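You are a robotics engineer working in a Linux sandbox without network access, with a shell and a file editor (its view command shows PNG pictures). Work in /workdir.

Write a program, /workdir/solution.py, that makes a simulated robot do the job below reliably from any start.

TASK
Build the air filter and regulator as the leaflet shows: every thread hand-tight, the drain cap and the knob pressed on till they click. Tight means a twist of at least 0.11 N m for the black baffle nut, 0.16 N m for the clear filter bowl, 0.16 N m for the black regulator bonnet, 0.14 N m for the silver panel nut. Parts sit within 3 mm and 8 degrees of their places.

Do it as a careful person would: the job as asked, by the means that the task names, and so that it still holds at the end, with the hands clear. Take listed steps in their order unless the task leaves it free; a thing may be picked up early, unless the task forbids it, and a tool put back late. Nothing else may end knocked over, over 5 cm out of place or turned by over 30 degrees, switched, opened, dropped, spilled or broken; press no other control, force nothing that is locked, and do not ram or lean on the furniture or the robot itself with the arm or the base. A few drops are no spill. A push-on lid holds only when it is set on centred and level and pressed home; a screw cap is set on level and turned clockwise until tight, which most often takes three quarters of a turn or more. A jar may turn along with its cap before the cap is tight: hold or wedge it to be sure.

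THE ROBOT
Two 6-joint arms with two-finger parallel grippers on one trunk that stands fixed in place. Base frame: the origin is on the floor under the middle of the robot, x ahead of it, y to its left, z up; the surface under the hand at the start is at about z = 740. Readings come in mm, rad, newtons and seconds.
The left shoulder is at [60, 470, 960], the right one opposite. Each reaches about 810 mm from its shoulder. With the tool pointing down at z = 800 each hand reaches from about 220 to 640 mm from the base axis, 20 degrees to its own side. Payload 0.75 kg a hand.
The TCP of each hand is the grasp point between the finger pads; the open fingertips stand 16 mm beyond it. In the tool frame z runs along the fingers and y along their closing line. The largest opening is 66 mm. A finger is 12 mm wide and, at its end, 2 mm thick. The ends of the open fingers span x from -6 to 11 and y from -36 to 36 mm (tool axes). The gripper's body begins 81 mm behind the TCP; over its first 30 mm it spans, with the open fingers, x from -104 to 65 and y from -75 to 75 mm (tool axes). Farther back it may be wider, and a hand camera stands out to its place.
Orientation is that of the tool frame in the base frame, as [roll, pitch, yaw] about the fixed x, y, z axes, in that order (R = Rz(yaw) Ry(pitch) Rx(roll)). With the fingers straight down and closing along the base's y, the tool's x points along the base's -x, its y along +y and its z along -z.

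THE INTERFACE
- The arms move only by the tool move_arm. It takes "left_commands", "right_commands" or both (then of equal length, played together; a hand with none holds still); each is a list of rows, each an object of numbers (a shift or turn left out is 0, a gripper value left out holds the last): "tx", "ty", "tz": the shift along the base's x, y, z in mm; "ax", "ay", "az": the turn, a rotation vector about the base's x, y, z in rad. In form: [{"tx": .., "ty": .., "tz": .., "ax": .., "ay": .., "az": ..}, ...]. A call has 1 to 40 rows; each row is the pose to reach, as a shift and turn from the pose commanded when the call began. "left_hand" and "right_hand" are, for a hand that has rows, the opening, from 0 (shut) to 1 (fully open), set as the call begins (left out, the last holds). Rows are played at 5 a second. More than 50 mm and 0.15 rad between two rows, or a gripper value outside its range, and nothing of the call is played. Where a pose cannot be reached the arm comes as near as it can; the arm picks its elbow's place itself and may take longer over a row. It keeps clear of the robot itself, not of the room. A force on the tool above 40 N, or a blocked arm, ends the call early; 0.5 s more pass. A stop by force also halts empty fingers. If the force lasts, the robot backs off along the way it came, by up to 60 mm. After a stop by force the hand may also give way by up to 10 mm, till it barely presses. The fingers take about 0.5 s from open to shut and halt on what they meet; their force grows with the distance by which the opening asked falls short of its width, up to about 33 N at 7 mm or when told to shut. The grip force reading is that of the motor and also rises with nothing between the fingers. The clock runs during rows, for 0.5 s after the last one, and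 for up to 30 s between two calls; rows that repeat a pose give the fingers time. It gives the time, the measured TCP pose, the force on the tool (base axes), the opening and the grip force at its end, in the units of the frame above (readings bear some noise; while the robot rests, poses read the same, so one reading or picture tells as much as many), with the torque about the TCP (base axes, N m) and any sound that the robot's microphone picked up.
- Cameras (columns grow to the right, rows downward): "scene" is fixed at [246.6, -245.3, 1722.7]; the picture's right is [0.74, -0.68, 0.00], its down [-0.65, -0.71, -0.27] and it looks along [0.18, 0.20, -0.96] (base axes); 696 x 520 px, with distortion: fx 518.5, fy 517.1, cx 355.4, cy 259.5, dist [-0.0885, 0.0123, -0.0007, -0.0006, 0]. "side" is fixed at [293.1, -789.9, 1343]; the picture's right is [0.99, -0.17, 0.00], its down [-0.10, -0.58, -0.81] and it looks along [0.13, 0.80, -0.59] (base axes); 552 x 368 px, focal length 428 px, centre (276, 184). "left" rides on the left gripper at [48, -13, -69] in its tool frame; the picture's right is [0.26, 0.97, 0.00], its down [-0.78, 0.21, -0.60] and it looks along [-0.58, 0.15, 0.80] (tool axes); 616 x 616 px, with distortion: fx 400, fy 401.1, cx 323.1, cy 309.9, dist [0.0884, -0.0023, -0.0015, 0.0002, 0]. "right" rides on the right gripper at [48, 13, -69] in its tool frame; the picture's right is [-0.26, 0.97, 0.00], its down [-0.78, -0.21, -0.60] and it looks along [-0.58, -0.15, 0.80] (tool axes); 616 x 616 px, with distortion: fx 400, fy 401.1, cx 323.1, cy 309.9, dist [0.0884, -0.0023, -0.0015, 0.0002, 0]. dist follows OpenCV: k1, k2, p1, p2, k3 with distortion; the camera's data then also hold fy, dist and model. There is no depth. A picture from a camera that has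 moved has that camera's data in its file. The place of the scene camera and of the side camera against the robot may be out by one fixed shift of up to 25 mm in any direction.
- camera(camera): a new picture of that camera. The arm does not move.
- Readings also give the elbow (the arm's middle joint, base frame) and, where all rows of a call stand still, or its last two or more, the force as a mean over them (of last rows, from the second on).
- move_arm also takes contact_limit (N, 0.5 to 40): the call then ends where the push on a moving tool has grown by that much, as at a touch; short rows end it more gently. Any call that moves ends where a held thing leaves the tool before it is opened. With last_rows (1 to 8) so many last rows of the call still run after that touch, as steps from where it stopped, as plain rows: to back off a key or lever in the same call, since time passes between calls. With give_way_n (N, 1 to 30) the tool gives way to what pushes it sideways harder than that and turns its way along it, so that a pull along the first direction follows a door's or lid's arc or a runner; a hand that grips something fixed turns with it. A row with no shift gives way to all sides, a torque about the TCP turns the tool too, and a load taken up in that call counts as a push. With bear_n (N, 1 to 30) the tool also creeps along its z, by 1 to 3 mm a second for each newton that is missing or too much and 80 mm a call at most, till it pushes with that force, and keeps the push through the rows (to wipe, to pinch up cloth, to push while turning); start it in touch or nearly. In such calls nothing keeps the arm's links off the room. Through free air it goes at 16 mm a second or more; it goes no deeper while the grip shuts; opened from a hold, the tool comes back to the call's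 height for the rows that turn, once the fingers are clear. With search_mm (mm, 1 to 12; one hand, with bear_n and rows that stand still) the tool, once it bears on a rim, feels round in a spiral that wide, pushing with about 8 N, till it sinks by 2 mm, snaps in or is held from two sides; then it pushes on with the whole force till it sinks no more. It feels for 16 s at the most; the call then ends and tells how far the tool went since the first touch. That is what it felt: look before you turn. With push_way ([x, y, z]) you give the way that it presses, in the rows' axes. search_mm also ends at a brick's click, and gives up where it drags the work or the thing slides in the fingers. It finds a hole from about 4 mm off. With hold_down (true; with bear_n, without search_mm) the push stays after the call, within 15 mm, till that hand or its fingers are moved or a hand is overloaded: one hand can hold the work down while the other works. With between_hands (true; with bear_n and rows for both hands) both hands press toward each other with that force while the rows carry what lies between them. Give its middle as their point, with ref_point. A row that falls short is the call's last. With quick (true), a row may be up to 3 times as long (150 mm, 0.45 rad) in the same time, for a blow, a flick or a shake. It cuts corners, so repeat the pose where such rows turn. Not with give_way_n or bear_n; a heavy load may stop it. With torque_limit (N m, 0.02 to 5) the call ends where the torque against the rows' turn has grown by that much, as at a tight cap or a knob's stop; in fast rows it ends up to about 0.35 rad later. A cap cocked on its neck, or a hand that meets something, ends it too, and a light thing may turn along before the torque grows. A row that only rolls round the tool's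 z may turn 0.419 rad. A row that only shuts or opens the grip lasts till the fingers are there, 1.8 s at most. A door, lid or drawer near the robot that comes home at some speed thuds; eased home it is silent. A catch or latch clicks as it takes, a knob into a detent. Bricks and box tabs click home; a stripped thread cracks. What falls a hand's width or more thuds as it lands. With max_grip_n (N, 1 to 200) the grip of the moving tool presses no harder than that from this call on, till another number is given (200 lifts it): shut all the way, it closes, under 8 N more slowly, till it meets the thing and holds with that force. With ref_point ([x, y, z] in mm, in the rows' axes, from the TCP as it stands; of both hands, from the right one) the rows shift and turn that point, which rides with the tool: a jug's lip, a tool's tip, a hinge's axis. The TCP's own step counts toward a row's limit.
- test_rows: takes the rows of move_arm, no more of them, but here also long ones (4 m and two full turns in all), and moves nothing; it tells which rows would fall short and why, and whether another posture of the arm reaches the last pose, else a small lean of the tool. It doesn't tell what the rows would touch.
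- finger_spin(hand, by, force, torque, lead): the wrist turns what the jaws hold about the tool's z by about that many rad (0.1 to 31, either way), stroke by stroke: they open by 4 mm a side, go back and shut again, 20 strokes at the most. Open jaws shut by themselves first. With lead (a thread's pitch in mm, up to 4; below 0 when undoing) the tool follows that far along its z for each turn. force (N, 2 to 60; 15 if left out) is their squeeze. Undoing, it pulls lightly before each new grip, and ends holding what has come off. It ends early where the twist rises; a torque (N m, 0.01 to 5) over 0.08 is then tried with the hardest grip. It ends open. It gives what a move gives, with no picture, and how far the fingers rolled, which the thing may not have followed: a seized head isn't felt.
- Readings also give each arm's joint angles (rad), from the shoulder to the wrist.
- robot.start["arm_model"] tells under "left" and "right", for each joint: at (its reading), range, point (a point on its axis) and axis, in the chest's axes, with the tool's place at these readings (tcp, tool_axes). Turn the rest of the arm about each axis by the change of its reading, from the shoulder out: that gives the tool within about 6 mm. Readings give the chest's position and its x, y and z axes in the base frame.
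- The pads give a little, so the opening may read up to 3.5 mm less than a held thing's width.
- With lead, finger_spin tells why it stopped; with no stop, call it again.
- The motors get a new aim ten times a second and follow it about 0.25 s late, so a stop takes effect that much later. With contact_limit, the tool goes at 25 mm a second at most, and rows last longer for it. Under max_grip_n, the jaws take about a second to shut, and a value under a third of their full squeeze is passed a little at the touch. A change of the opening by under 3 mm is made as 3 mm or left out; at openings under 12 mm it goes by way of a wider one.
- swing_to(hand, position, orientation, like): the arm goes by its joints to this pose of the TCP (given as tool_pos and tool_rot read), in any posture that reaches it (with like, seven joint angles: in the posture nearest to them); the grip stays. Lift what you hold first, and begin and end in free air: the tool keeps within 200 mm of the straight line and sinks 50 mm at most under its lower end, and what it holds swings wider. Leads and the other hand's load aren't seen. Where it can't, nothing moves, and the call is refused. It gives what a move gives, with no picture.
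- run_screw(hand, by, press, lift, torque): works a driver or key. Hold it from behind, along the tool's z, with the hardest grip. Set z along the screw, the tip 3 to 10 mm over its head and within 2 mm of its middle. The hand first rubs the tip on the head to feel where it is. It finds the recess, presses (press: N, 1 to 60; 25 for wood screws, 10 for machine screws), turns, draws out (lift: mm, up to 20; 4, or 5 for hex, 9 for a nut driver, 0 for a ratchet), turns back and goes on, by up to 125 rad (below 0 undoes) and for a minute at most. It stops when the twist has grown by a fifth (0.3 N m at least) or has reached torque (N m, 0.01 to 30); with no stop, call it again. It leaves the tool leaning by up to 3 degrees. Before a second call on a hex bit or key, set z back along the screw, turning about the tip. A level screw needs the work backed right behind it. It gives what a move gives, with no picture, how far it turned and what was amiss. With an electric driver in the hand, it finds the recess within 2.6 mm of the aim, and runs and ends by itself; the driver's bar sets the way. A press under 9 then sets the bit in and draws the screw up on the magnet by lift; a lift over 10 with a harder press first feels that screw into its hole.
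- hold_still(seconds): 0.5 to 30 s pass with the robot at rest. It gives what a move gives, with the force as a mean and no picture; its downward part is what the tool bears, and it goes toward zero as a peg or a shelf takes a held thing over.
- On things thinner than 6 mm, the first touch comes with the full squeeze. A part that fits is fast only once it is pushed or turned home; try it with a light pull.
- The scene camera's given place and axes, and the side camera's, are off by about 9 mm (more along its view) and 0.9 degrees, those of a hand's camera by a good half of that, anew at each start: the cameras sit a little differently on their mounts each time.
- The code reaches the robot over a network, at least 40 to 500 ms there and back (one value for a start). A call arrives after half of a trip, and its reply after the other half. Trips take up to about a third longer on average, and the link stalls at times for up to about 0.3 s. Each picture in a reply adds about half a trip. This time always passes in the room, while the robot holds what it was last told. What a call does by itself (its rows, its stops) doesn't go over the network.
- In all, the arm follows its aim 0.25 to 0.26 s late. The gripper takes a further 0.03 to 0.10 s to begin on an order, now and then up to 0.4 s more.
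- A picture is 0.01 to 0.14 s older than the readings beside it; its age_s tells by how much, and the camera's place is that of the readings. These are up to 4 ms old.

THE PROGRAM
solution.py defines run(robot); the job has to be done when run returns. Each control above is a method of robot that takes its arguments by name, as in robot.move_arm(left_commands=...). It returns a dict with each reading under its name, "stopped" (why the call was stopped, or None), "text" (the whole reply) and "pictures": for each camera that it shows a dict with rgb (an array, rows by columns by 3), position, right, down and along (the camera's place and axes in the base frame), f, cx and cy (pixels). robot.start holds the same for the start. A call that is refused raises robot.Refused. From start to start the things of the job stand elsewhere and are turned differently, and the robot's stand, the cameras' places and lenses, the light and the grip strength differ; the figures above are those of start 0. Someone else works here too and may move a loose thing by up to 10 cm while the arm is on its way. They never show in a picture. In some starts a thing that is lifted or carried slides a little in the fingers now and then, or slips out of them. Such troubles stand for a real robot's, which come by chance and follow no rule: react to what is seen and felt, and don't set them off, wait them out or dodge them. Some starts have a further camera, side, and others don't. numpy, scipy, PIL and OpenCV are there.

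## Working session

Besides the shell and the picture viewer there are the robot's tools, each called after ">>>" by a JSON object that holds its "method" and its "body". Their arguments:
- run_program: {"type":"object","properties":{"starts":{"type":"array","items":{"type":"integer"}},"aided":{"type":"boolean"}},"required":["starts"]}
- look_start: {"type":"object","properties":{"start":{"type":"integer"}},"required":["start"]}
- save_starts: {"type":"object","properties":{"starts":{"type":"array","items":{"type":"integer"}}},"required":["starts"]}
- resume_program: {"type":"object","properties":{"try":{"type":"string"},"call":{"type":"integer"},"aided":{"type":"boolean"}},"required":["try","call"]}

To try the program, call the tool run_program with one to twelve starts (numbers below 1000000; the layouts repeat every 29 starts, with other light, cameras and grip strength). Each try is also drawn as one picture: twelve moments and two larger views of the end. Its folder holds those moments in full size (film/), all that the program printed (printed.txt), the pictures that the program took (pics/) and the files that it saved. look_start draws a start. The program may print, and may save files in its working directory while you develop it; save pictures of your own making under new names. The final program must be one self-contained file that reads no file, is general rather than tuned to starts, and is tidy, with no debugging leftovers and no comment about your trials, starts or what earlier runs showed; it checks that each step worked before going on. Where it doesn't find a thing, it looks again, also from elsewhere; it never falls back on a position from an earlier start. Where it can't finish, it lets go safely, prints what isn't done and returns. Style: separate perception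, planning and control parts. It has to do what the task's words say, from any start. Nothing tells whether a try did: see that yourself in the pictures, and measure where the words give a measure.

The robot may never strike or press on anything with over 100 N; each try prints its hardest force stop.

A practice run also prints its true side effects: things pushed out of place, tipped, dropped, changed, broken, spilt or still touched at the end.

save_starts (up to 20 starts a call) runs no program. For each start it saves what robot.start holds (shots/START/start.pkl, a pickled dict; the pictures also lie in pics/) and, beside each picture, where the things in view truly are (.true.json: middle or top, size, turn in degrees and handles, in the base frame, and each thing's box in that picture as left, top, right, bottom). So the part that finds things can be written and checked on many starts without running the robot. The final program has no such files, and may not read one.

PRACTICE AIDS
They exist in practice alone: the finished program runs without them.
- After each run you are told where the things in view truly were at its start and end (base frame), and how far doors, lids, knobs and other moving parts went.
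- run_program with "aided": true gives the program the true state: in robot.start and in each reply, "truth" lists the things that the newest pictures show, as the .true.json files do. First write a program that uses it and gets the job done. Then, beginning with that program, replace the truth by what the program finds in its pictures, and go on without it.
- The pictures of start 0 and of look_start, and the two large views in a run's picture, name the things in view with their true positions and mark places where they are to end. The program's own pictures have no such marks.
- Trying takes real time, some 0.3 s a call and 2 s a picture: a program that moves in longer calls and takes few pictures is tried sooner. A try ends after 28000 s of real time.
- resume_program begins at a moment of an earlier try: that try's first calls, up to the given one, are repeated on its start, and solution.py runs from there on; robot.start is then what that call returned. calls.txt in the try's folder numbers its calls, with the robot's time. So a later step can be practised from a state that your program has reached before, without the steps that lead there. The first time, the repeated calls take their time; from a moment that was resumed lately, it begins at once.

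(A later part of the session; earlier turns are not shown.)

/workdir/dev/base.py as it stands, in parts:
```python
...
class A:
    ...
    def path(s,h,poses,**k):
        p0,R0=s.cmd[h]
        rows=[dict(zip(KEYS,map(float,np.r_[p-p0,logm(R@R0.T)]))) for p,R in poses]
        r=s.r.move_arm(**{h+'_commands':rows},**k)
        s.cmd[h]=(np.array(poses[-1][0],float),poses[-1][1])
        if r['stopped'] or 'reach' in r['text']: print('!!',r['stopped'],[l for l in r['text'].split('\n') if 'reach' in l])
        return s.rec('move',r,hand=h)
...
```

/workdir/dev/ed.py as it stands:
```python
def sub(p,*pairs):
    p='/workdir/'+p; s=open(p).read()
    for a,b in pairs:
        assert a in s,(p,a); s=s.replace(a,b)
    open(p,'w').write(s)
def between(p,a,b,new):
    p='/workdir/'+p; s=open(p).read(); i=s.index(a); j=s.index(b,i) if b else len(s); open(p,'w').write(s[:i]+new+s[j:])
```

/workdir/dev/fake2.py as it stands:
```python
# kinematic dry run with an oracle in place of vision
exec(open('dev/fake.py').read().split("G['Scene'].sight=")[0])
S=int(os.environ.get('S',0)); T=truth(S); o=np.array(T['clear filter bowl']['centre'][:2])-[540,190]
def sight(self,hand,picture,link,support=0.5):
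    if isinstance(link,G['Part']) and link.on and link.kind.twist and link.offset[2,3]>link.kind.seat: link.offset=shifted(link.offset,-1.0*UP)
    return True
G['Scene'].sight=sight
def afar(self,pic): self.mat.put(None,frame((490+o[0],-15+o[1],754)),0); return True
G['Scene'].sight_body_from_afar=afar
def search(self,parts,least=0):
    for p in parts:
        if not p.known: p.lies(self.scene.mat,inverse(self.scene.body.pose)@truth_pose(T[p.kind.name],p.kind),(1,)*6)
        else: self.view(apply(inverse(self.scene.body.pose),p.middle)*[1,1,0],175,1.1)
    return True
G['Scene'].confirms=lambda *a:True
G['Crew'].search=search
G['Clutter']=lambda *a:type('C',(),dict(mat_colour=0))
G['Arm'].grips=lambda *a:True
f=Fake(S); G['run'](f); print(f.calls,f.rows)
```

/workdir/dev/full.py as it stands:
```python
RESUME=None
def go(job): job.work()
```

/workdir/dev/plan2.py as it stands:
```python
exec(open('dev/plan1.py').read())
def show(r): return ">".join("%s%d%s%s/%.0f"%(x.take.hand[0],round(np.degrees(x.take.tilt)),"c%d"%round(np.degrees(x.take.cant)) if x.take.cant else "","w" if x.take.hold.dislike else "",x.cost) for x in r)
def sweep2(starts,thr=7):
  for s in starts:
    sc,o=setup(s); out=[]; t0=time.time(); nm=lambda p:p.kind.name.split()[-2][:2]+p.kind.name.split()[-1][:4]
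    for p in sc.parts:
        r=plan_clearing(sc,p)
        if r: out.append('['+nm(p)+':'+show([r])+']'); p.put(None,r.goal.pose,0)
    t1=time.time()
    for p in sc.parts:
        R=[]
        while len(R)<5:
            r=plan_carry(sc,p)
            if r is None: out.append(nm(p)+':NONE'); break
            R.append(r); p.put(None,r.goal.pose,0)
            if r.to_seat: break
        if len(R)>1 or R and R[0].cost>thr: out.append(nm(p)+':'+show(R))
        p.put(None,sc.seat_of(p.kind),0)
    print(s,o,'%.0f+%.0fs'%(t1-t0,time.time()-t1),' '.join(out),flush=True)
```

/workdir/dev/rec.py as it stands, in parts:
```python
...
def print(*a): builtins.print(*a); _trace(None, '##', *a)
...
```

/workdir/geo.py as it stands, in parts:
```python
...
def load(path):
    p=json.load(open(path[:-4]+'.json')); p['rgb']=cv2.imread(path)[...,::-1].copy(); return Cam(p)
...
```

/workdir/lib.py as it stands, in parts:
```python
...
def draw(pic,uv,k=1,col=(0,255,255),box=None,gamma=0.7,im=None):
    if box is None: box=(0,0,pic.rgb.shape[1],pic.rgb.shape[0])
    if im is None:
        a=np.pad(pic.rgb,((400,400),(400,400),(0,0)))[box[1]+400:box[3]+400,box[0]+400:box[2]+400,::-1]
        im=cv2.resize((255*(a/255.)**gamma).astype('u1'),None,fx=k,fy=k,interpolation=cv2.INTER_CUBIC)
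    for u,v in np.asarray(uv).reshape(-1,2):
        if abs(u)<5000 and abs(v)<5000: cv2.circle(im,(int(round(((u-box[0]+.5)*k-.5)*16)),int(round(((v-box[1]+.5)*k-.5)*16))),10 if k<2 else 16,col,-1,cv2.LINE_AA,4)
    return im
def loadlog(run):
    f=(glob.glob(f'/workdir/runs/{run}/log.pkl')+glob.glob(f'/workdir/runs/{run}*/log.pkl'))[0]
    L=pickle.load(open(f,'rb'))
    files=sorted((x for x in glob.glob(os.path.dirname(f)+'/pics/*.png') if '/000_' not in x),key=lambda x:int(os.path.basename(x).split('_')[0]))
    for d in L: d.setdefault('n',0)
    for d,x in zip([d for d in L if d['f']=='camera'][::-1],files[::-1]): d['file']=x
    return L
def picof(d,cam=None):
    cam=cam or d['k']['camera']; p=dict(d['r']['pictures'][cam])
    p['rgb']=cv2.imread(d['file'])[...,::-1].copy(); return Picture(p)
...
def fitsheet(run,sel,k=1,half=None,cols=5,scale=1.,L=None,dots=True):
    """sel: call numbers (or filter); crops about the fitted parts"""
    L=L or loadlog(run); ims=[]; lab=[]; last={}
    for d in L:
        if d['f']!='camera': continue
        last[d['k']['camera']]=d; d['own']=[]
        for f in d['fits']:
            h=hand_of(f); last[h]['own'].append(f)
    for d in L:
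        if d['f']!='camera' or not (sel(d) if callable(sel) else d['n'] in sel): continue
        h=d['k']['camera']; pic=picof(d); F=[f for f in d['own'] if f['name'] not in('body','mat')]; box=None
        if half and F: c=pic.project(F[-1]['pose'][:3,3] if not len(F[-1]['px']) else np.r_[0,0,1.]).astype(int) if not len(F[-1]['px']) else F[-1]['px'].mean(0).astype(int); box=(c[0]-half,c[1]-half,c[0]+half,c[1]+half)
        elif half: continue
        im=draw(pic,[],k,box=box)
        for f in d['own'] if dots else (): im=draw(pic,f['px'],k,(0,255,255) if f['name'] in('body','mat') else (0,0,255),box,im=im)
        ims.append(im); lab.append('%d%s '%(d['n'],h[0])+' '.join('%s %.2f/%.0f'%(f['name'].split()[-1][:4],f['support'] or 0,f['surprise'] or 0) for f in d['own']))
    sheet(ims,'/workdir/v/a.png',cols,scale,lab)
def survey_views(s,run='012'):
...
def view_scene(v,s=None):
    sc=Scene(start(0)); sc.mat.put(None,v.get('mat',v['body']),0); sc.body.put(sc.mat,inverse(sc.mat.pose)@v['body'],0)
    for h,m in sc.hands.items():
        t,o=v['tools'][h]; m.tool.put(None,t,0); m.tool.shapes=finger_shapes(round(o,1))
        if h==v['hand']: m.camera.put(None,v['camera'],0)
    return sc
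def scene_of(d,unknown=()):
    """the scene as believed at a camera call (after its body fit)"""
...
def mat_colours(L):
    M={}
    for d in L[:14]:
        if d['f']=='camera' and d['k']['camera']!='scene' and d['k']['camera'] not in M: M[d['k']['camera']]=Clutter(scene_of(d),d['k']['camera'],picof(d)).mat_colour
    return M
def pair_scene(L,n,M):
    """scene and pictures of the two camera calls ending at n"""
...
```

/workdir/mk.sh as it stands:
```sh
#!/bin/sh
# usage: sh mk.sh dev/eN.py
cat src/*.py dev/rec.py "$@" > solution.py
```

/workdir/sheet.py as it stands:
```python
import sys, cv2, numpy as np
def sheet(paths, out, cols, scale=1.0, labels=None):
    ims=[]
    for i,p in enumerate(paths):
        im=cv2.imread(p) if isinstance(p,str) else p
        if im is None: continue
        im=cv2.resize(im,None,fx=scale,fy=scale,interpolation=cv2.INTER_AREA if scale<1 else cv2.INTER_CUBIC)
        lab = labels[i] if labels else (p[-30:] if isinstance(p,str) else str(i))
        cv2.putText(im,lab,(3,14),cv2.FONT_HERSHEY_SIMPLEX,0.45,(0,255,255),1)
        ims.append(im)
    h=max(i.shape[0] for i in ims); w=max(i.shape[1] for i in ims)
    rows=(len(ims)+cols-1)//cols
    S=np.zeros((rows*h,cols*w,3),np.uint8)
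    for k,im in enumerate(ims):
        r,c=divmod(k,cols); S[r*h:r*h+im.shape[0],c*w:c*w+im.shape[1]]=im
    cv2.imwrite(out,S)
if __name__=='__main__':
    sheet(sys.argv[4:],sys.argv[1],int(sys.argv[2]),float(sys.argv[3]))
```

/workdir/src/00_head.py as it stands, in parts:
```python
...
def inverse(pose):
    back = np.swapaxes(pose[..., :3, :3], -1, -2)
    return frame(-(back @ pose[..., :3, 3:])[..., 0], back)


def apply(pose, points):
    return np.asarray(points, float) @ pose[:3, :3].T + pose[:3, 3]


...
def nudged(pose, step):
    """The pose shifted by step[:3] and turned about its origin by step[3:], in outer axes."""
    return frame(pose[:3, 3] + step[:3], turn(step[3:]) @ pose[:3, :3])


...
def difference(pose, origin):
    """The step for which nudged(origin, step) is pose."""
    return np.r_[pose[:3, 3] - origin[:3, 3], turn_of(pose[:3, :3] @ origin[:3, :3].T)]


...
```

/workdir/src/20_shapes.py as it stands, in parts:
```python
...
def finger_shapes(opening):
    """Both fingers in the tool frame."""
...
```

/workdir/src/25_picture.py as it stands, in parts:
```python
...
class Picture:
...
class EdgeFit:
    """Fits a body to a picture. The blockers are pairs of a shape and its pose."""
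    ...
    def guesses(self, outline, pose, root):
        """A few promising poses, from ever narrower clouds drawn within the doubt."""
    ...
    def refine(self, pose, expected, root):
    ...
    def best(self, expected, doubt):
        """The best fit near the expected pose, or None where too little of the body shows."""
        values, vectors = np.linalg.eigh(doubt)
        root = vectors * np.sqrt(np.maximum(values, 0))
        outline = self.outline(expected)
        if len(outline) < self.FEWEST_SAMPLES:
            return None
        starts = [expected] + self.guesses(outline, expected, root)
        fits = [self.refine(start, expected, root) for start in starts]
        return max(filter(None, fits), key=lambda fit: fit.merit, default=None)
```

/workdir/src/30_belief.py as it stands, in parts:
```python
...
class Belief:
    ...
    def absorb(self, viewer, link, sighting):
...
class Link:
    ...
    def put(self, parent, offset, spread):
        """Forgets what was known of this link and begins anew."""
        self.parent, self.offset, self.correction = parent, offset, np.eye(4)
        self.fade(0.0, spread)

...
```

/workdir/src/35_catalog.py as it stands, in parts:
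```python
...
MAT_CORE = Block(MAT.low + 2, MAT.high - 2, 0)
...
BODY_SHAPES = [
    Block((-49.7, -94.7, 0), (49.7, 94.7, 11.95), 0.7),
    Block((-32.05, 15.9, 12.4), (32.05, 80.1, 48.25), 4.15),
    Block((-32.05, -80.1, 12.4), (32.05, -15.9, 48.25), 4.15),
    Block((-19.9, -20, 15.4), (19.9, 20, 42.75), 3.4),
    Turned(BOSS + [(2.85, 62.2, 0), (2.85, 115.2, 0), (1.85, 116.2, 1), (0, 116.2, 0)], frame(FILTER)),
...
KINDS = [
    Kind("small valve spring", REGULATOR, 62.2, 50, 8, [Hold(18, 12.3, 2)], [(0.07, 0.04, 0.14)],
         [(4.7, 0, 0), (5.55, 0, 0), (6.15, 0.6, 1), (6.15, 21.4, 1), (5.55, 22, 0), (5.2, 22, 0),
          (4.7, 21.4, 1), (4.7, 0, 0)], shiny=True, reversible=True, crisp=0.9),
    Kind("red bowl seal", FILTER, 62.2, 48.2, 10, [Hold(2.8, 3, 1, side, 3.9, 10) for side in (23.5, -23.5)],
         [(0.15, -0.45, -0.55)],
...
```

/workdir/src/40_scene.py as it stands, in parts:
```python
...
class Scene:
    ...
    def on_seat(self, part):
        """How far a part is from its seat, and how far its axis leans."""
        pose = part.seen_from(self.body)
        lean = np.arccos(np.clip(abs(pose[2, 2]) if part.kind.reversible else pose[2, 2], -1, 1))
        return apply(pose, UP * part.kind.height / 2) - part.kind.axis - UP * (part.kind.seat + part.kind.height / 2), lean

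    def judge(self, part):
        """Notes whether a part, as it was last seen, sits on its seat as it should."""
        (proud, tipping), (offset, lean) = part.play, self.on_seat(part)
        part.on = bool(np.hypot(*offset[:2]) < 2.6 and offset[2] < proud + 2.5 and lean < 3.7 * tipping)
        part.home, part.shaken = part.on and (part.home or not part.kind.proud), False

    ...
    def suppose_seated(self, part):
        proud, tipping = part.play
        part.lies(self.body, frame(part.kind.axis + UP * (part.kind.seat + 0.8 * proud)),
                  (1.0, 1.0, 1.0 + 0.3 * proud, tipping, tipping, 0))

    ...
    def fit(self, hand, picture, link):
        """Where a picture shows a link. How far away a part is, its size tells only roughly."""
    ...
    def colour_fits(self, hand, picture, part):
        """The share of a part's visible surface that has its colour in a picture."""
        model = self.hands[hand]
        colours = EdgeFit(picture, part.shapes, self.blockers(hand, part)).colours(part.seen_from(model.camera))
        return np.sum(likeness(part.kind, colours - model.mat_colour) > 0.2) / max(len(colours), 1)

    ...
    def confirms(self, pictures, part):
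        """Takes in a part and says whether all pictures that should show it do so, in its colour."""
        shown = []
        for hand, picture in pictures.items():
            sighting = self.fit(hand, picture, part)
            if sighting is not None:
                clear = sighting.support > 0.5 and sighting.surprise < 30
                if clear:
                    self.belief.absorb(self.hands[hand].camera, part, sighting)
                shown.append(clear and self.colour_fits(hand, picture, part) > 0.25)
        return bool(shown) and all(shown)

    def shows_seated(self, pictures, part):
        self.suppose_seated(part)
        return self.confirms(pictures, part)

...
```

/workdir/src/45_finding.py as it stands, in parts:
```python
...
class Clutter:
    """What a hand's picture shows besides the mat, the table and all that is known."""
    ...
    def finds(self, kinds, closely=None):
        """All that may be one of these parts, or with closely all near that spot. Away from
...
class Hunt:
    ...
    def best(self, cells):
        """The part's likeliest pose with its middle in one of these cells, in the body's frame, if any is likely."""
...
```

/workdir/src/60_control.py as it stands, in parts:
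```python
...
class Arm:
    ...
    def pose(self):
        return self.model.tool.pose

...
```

```bash
cd /workdir && cat > /tmp/t1.py <<'EOF'
exec(open('lib.py').read())
np.set_printoptions(precision=1)
for run in sorted(glob.glob('runs/026*')+glob.glob('runs/037*')):
    L=loadlog(os.path.basename(run)); out=[]; seen=set()
    for d in L[:30]:
        if d['f']=='camera' and d['k']['camera']!='scene' and d.get('fits') and d['k']['camera'] not in seen:
            h=d['k']['camera']; seen.add(h); f=d['fits'][0]; p=dict(d['r']['pictures'][h])
            if p['rgb'] is not None: p['rgb']=cv2.imdecode(p['rgb'],-1); pic=Picture(p)
            else: pic=picof(d)
            t,o=f['tools'][h]; B=[(s,inverse(f['camera'])@t) for s in finger_shapes(round(o,1))]+[(MAT_CORE,f['before'])]
            s=EdgeFit(pic,BODY_SHAPES,B).best(f['before'],f['doubt'])
            out.append('%.2f->%.2f d%.1f'%(f['support'],s.support,np.linalg.norm(difference(s.pose,f['pose'])[:3])))
    print(run,out)
EOF
python3 - < /tmp/t1.py
```

```text
runs/026_start0 ['0.88->0.89 d0.2', '0.84->0.83 d0.0']
runs/026_start10 ['0.89->0.90 d0.0', '0.88->0.88 d0.0']
runs/026_start15 ['0.87->0.87 d0.0', '0.87->0.87 d0.0']
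runs/026_start16 ['0.88->0.87 d0.1', '0.85->0.85 d0.1']
runs/026_start19 ['0.82->0.82 d0.1', '0.82->0.83 d0.0']
runs/026_start2 ['0.84->0.84 d0.3', '0.86->0.87 d0.0']
runs/026_start22 ['0.85->0.85 d0.0', '0.87->0.87 d0.1']
runs/026_start27 ['0.83->0.81 d0.5', '0.86->0.87 d0.1']
runs/026_start5 ['0.67->0.50 d8.6', '0.87->0.87 d0.0']
runs/026_start9 ['0.85->0.85 d0.0', '0.86->0.87 d0.0']
runs/037_start0 ['0.88->0.89 d0.3', '0.84->0.84 d0.1']
runs/037_start20 ['0.84->0.83 d0.1', '0.88->0.88 d0.0']
runs/037_start3 ['0.84->0.84 d0.2', '0.83->0.83 d0.1']
runs/037_start6 ['0.86->0.87 d0.0', '0.87->0.87 d0.1']
```

```bash
cd /workdir && cat dev/plan1.py | head -20; grep -n "BODY_SHAPES + \[MAT\|MAT_CORE" src/*.py
```

```text
from lib import *
def setup(s):
    t=truth(s); sc=Scene(start(s)); o=np.array(t['clear filter bowl']['centre'][:2])-[540,190]
    sc.body.put(None,frame((490+o[0],-15+o[1],754)),0)
    for p in sc.parts: p.put(None,truth_pose(t[p.kind.name],p.kind),0); p.known=True
    return sc,o
def sweep(starts,thr=6.5):
  for s in starts:
    sc,o=setup(s); out=[]; t0=time.time()
    for p in sc.parts:
        r=plan_route(sc,p); nm=p.kind.name.split()[-2][:2]+p.kind.name.split()[-1][:4]
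        if r is None: out.append(nm+':NONE')
        elif len(r)>1 or r[0].cost>thr: out.append(nm+':'+'>'.join('%s%d/%.0f'%(x.take.hand[0],round(np.degrees(x.take.tilt)),x.cost) for x in r))
        p.put(None,sc.seat_of(p.kind),0)
    print(s,o,'%.0fs'%(time.time()-t0),' '.join(out),flush=True)
src/35_catalog.py:12:MAT_CORE = Block(MAT.low + 2, MAT.high - 2, 0)
src/40_scene.py:92:            blockers.append((MAT_CORE, back @ self.mat.pose))
src/45_finding.py:148:            paint(known, picture, [] if shape is MAT_CORE else [shape], pose)
```

```bash
cd /workdir && cat > /tmp/t1.py <<'EOF'
exec(open('lib.py').read())
np.set_printoptions(precision=1)
L=loadlog('026_start5'); ims=[]
for d in L[:16]:
    if d['f']=='camera' and d['k']['camera']=='left' and d.get('fits'):
        h='left'; f=d['fits'][0]; p=dict(d['r']['pictures'][h])
        if p['rgb'] is not None: p['rgb']=cv2.imdecode(p['rgb'],-1); pic=Picture(p)
        else: pic=picof(d)
        print(d['n'],f['support'],f['surprise'],difference(f['pose'],f['before'])*np.repeat([1,57],3),np.sqrt(np.diag(f['doubt']))*np.repeat([1,57],3))
        ims.append(draw(pic,f['px']))
sheet(ims[:2],'/workdir/v/a.png',2,1.,['a','b'])
S=[]
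for run in sorted(glob.glob('runs/026*')+glob.glob('runs/037*')+glob.glob('runs/036*')):
    L=pickle.load(open(run+'/log.pkl','rb')); s=[f['support'] for d in L for f in d.get('fits',[]) if f['name']=='body' and f['support']]
    print(run,len(s),np.percentile(s,[0,5,25,50,100]).round(2).tolist())
EOF
python3 - < /tmp/t1.py
```

```text
5 0.6670489193182254 2.2549004705297 [ -8.  -24.8 -25.4   1.7  -1.2  -1.2] [36.6 38.8 22.   3.4  2.7  2.7]
7 0.8491168348536574 4.231705286165966 [6.5 2.  6.  0.2 1.8 0.7] [5.4 4.3 4.6 0.8 1.  0.7]
9 0.8824596083368469 0.9383521241563817 [ 0.2 -0.2  0.3  0.3 -0.  -0.1] [1.7 1.4 1.4 0.3 0.2 0.2]
11 0.87008446513068 0.4406270972910255 [-0.9 -0.9 -0.3  0.1 -0.1 -0.1] [2.1 2.4 1.8 0.3 0.3 0.3]
13 0.9004740742252659 0.30329735570548066 [-0.7  0.3 -0.2  0.  -0.   0. ] [1.3 2.1 1.6 0.2 0.2 0.2]
15 0.9094263965433821 0.5979231446370012 [ 0.5 -0.6  0.1  0.   0.  -0. ] [1.3 1.2 1.3 0.2 0.2 0.2]
runs/026_start0 12 [0.78, 0.81, 0.84, 0.87, 0.97]
runs/026_start10 12 [0.82, 0.84, 0.87, 0.89, 0.98]
runs/026_start15 12 [0.83, 0.83, 0.86, 0.88, 0.94]
runs/026_start16 12 [0.84, 0.84, 0.88, 0.89, 0.99]
runs/026_start19 12 [0.81, 0.82, 0.82, 0.86, 0.97]
runs/026_start2 12 [0.84, 0.84, 0.86, 0.88, 0.99]
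runs/026_start22 12 [0.84, 0.85, 0.85, 0.87, 0.93]
runs/026_start27 12 [0.78, 0.81, 0.84, 0.88, 0.98]
runs/026_start5 12 [0.67, 0.67, 0.86, 0.87, 0.91]
runs/026_start9 12 [0.79, 0.81, 0.85, 0.86, 0.94]Traceback (most recent call last):
  File "<stdin>", line 14, in <module>
FileNotFoundError: [Errno 2] No such file or directory: 'runs/036_start0/log.pkl'
```

View /workdir/v/a.png

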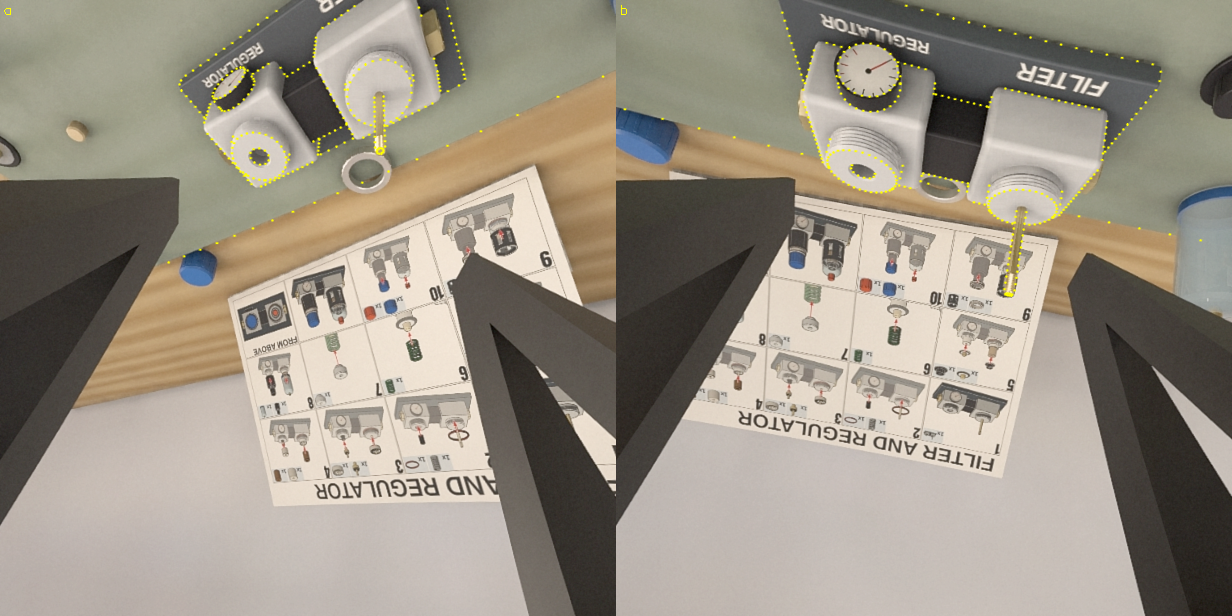

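```bash
cd /workdir && python3 - <<'EOF'
exec(open('dev/ed.py').read())
between('src/25_picture.py','        outline = self.outline(expected)\n',None,'''        best, start = None, expected
        for narrowing in (1, 0.25):
            outline = self.outline(start)
            if len(outline) < self.FEWEST_SAMPLES:
                break
            fits = [self.refine(pose, expected, root) for pose in [start] + self.guesses(outline, start, narrowing * root)]
            best = max(filter(None, fits + [best]), key=lambda fit: fit.merit, default=None)
            if best is None or np.linalg.norm(difference(best.pose, start)[:3]) < 10:
                break
            start = best.pose
        return best
''')
sub('dev/plan1.py',("sc.body.put(None,","sc.mat.put(None,"))
EOF
cat > /tmp/t1.py <<'EOF'
exec(open('lib.py').read())
np.set_printoptions(precision=1); rng=np.random.default_rng(0)
for run in sorted(glob.glob('runs/026*')+glob.glob('runs/037*')):
    L=loadlog(os.path.basename(run)); out=[]; seen=set()
    for d in L[:30]:
        if d['f']=='camera' and d['k']['camera']!='scene' and d.get('fits') and d['k']['camera'] not in seen:
            h=d['k']['camera']; seen.add(h); f=d['fits'][0]; p=dict(d['r']['pictures'][h])
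            if p['rgb'] is not None: p['rgb']=cv2.imdecode(p['rgb'],-1); pic=Picture(p)
            else: pic=picof(d)
            t,o=f['tools'][h]; B=[(s,inverse(f['camera'])@t) for s in finger_shapes(round(o,1))]
            for k in range(5):
                b=f['before'] if k==0 else nudged(f['pose'],rng.multivariate_normal(np.zeros(6),f['doubt']))
                s=EdgeFit(pic,BODY_SHAPES,B+[(MAT_CORE,b)]).best(b,f['doubt'])
                e=np.linalg.norm(difference(s.pose,f['pose'])[:3]) if s else -1
                out.append('.' if 0<=e<1.5 else '%.2f/d%.0f'%(s.support if s else 0,e))
    s=[f['support'] for d in L for f in d.get('fits',[]) if f['name']=='body' and f['support']]
    print(run[5:],' '.join(out),np.percentile(s,[0,2,10,50]).round(2).tolist() if '037' in run else '')
EOF
python3 - < /tmp/t1.py
```

```text
026_start0 . . . . . . . . . . 
026_start10 . . . . . . . . . . 
026_start15 . . . . . . . . . . 
026_start16 . . . . . . . . . . 
026_start19 . . . . . . . . . . 
026_start2 . . . . . . . . . . 
026_start22 . . . . . . . . . . 
026_start27 . . . . . . . . . . 
026_start5 . . . . . . . . . . 
026_start9 . . . . . . . . . . 
037_start0 . . . . . . . . . . [0.46, 0.5, 0.74, 0.84]
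037_start20 . . . . . . . . . . [0.52, 0.6, 0.65, 0.82]
037_start3 . . . . . . . . . . [0.66, 0.67, 0.76, 0.83]
037_start6 . . . . . . . . . . [0.56, 0.61, 0.72, 0.81]
```

```bash
cd /workdir && ls runs | tail -12; cat > /tmp/t1.py <<'EOF'
exec(open('lib.py').read())
np.set_printoptions(precision=1)
for s,cases in ((20,((103,0),(139,1),(278,1),(133,0))),(0,((96,0),)),(3,((100,0),)),(6,((208,0),(250,1),(270,0),(336,2),(383,3),(424,4),(492,5),(534,6),(577,7),(631,6),(637,7),(843,8),(888,9),(208,2),(336,4),(250,3),(843,9),(492,7),(888,12),(75,0),(75,1),(424,6),(888,10)))):
    L=loadlog('037_start%d'%s); M=mat_colours(L)
    for n,i in cases:
        sc,P=pair_scene(L,n,M); p=sc.parts[i]; sc.suppose_seated(p); out=[]
        for h in P:
            f=sc.fit(h,P[h],p)
            if f and f.support>.5: sc.belief.absorb(sc.hands[h].camera,p,f)
            out.append('%s %.2f/%.0f n%d c%.2f'%(h[0],f.support,f.surprise,f.samples,sc.colour_fits(h,P[h],p)) if f else None)
        ok=sc.shows_seated(P,p); sc.judge(p)
        print(s,n,p.kind.name,ok,p.on,out,sc.on_seat(p)[0])
EOF
python3 - < /tmp/t1.py
```

```text
030_start0
031_start0
032_start0
033_start0
034_start0
035_start0
036_start0
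037_start0
037_start20
037_start3
037_start6
038_start6
20 103 small valve spring True True ['l 0.77/1 n48 c0.88', 'r 0.75/3 n86 c1.00'] [-0.2 -0.3  0.7]
20 139 red bowl seal False True ['l 0.64/17 n104 c0.58', 'r 0.44/1 n57 c0.11'] [-2.2 -0.5 -1.3]
20 278 red bowl seal True True ['l 0.69/6 n71 c0.64', 'r 0.51/4 n53 c0.49'] [ 0.7 -0.5  7.9]
20 133 small valve spring True True ['l 0.76/0 n59 c0.99', 'r 0.77/1 n59 c1.00'] [-0.3 -0.   0.7]
0 96 small valve spring True True ['l 0.89/0 n48 c1.00', 'r 0.73/0 n95 c1.00'] [ 0.  -0.1 -0.1]
3 100 small valve spring True True ['l 0.78/0 n47 c1.00', 'r 0.69/2 n88 c1.00'] [ 0.4  0.  -0.4]
6 208 small valve spring True True ['l 0.89/0 n48 c0.95', 'r 0.80/3 n80 c1.00'] [ 0.1  0.1 -0.2]
6 250 red bowl seal True True ['l 0.80/3 n122 c0.79', 'r 0.86/1 n115 c0.89'] [-0.5 -1.2 10.2]
6 270 small valve spring True True ['l 0.78/1 n53 c1.00', 'r 0.74/0 n57 c0.99'] [0.1 0.4 0.1]
6 336 brass poppet True True ['l 0.84/0 n99 c0.86', 'r 0.73/1 n102 c0.98'] [-0.5 -0.2 -0.2]
6 383 white swirl vane True True ['l 0.78/0 n145 c0.79', 'r 0.80/0 n134 c0.86'] [ 0.2  0.2 -0.2]
6 424 white valve seat True True ['l 0.81/0 n107 c0.86', 'r 0.84/1 n115 c0.94'] [-0.6  0.7 -0.1]
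6 492 bronze filter element True True ['l 0.85/0 n159 c0.92', 'r 0.85/1 n121 c0.98'] [-0.  -0.8 -0.3]
6 534 black diaphragm True True ['l 0.76/1 n199 c0.73', 'r 0.71/5 n210 c0.88'] [-1.9  1.3  0.3]
6 577 black baffle nut True True ['l 0.68/0 n156 c0.70', 'r 0.79/2 n155 c0.80'] [ 0.1 -0.   5.8]
6 631 black diaphragm True True ['l 0.80/1 n200 c0.82', 'r 0.82/2 n201 c0.85'] [-0.2  1.2  0.2]
6 637 black baffle nut True True ['l 0.81/2 n154 c0.73', 'r 0.77/2 n154 c0.84'] [1.3 0.1 4.1]
6 843 green main spring True True ['l 0.81/3 n95 c0.58', 'r 0.88/13 n123 c0.83'] [-1.4 -0.2  1.4]
6 888 steel spring button True True ['l 0.88/1 n99 c0.85', 'r 0.85/2 n121 c0.91'] [-1.5  0.3 -0.1]
6 208 brass poppet False True ['l 0.29/2 n100 c1.00', 'r 0.34/7 n108 c0.98'] [-0.  0.  0.]
6 336 white valve seat False True ['l 0.30/5 n110 c0.35', 'r 0.14/1 n117 c0.63'] [-0.  0.  0.]
6 250 white swirl vane False True ['l 0.21/5 n146 c0.60', 'r 0.43/16 n161 c0.38'] [-0. -0.  0.]
6 843 steel spring button False True ['l 0.42/0 n122 c0.00', 'r 0.31/7 n147 c0.02'] [0. 0. 0.]
6 492 black baffle nut False True ['l 0.21/4 n169 c0.03', 'r 0.37/2 n87 c0.00'] [ 0.  -0.   4.6]
6 888 silver panel nut False True ['l 0.34/1 n170 c0.26', 'r 0.24/3 n186 c0.46'] [0.  0.  3.9]
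6 75 small valve spring False True ['r 0.22/1 n82 c1.00', 'l 0.45/1 n48 c0.64'] [-0.  0. -0.]
6 75 red bowl seal False True ['r 0.56/3 n78 c0.00', 'l 0.36/2 n100 c0.23'] [-0.8  0.4  8.7]
6 424 black diaphragm False True ['l 0.30/4 n160 c0.60', 'r 0.22/7 n220 c0.61'] [-0.  0.  0.]
6 888 black regulator bonnet False True ['l 0.35/1 n179 c0.05', 'r 0.25/5 n203 c0.13'] [0. 0. 3.]
```

```bash
cd /workdir && sed -i 's/clear = sighting.support > 0.5 and/clear = sighting.support > 0.55 and/' src/40_scene.py && (python3 - <<'EOF' > /tmp/sw1.txt &
exec(open('dev/plan2.py').read()); sweep2(range(0,15))
EOF
python3 - <<'EOF' > /tmp/sw2.txt
exec(open('dev/plan2.py').read()); sweep2(range(15,29))
EOF
wait; cat /tmp/sw1.txt /tmp/sw2.txt)
```

```text
0 [  0. -50.] 7+12s 
1 [ 0. 50.] 6+11s 
2 [ 0. 50.] 15+14s [vaspri:l-50c12w/7]
3 [   0. -100.] 7+13s 
4 [-50.   0.] 6+12s 
5 [50.  0.] 19+12s [panut:r-40c-24w/20]
6 [50. 50.] 5+23s boseal:l50/7 rebonn:r100/2>l45/3
7 [0. 0.] 6+27s rebonn:r90/2>r45/3
8 [   0. -100.] 8+13s 
9 [0. 0.] 10+20s [maspri:r-35/5] spbutt:r-140w/5>r45/3
10 [  50. -100.] 11+23s [bldiap:r25c12/5] rebonn:r90/2>r40/3
11 [0. 0.] 29+14s [panut:r-27/5]
12 [0. 0.] 8+13s 
13 [0. 0.] 7+16s maspri:r60/5>r15/2
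14 [ 0. 50.] 8+13s 
15 [0. 0.] 9+21s rebonn:r60/4>r20/2
16 [  50. -100.] 12+24s [bldiap:r-30c-24w/11] rebonn:r115/2>r40/3
17 [50.  0.] 7+12s 
18 [  0. -50.] 8+13s 
19 [0. 0.] 18+13s [rebonn:l-115w/10]
20 [  0. -50.] 5+18s brpopp:r-50/6>r5/2 bldiap:l30/3>r5/2
21 [50.  0.] 7+11s 
22 [  0. -50.] 10+13s [banut:r58c12/6]
23 [  0. -50.] 9+11s [banut:r42c-12/6]
24 [  0. -50.] 15+36s panut:r12c12w/11>r10/2
25 [50.  0.] 9+28s panut:r40w/13>r25/2
26 [  0. -50.] 22+14s [panut:r50/5]
27 [50.  0.] 7+11s maspri:NONE
28 [ 0. 50.] 11+30s panut:l55w/13>r25/2
```

```bash
cd /workdir && cat > /tmp/t1.py <<'EOF'
exec(open('lib.py').read())
np.set_printoptions(precision=1)
for run,ns,i in (('037_start6',(913,917),10),('037_start0',(136,),1)):
    L=loadlog(run); D={d['n']:d for d in L}
    for n in ns:
        d=D[n]; sc=scene_of(d,[i]); C=Clutter(sc,d['k']['camera'],picof(d))
        T=[t for t in d['r']['truth'] if t['name']==KINDS[i].name][0]; spot=apply(inverse(sc.mat.pose),T['centre'])+[5,3,0]
        F=sorted(C.finds([KINDS[i]],spot),key=lambda f:-f.merit)[:2]
        print(run,n,spot,T['tilt'],T['yaw'],[(round(f.merit,2),f.middle,f.pose[:3,2].round(2).tolist()) for f in F])
EOF
python3 - < /tmp/t1.py
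```

```text
037_start6 913 [-136.2  -53.4   23.9] 91 3.0 [(np.float64(0.6), array([-136.9,  -54.7,   23.2]), [-0.0, 1.0, -0.01]), (np.float64(0.08), array([-137.6,  -52.2,   26.3]), [0.05, 0.98, -0.19])]
037_start6 917 [-136.1  -53.6   23.9] 91 3.0 [(np.float64(0.57), array([-137.2,  -55. ,   23.3]), [-0.01, 1.0, -0.01]), (np.float64(0.09), array([-137.5,  -51.6,   25.3]), [0.04, 0.98, -0.22])]
037_start0 136 [-141.2  130.9    7.9] 10 -89.0 [(np.float64(0.37), array([-142.3,  130. ,    6.5]), [0.02, -0.17, 0.99]), (np.float64(0.36), array([-142.3,  130. ,    6.6]), [0.02, -0.17, 0.99])]
```

```bash
cd /workdir && free -m; cat /sys/fs/cgroup/memory.max 2>/dev/null; nproc; df -h /workdir | tail -1; du -sh runs/037_start6; sh mk.sh dev/full.py; S=22 python3 - < dev/fake2.py | tail -3; rm -rf src_039; cp -r src src_039
```

```text
               total        used        free      shared  buff/cache   available
Mem:            3984         327        3327          13         552        3656
Swap:              0           0           0
2
/dev/vda        252G  2.7G   79G   4% /
247M	runs/037_start6
All parts are home.
calls 1166 real 35 cpu 35 MB 188
864 5939
```

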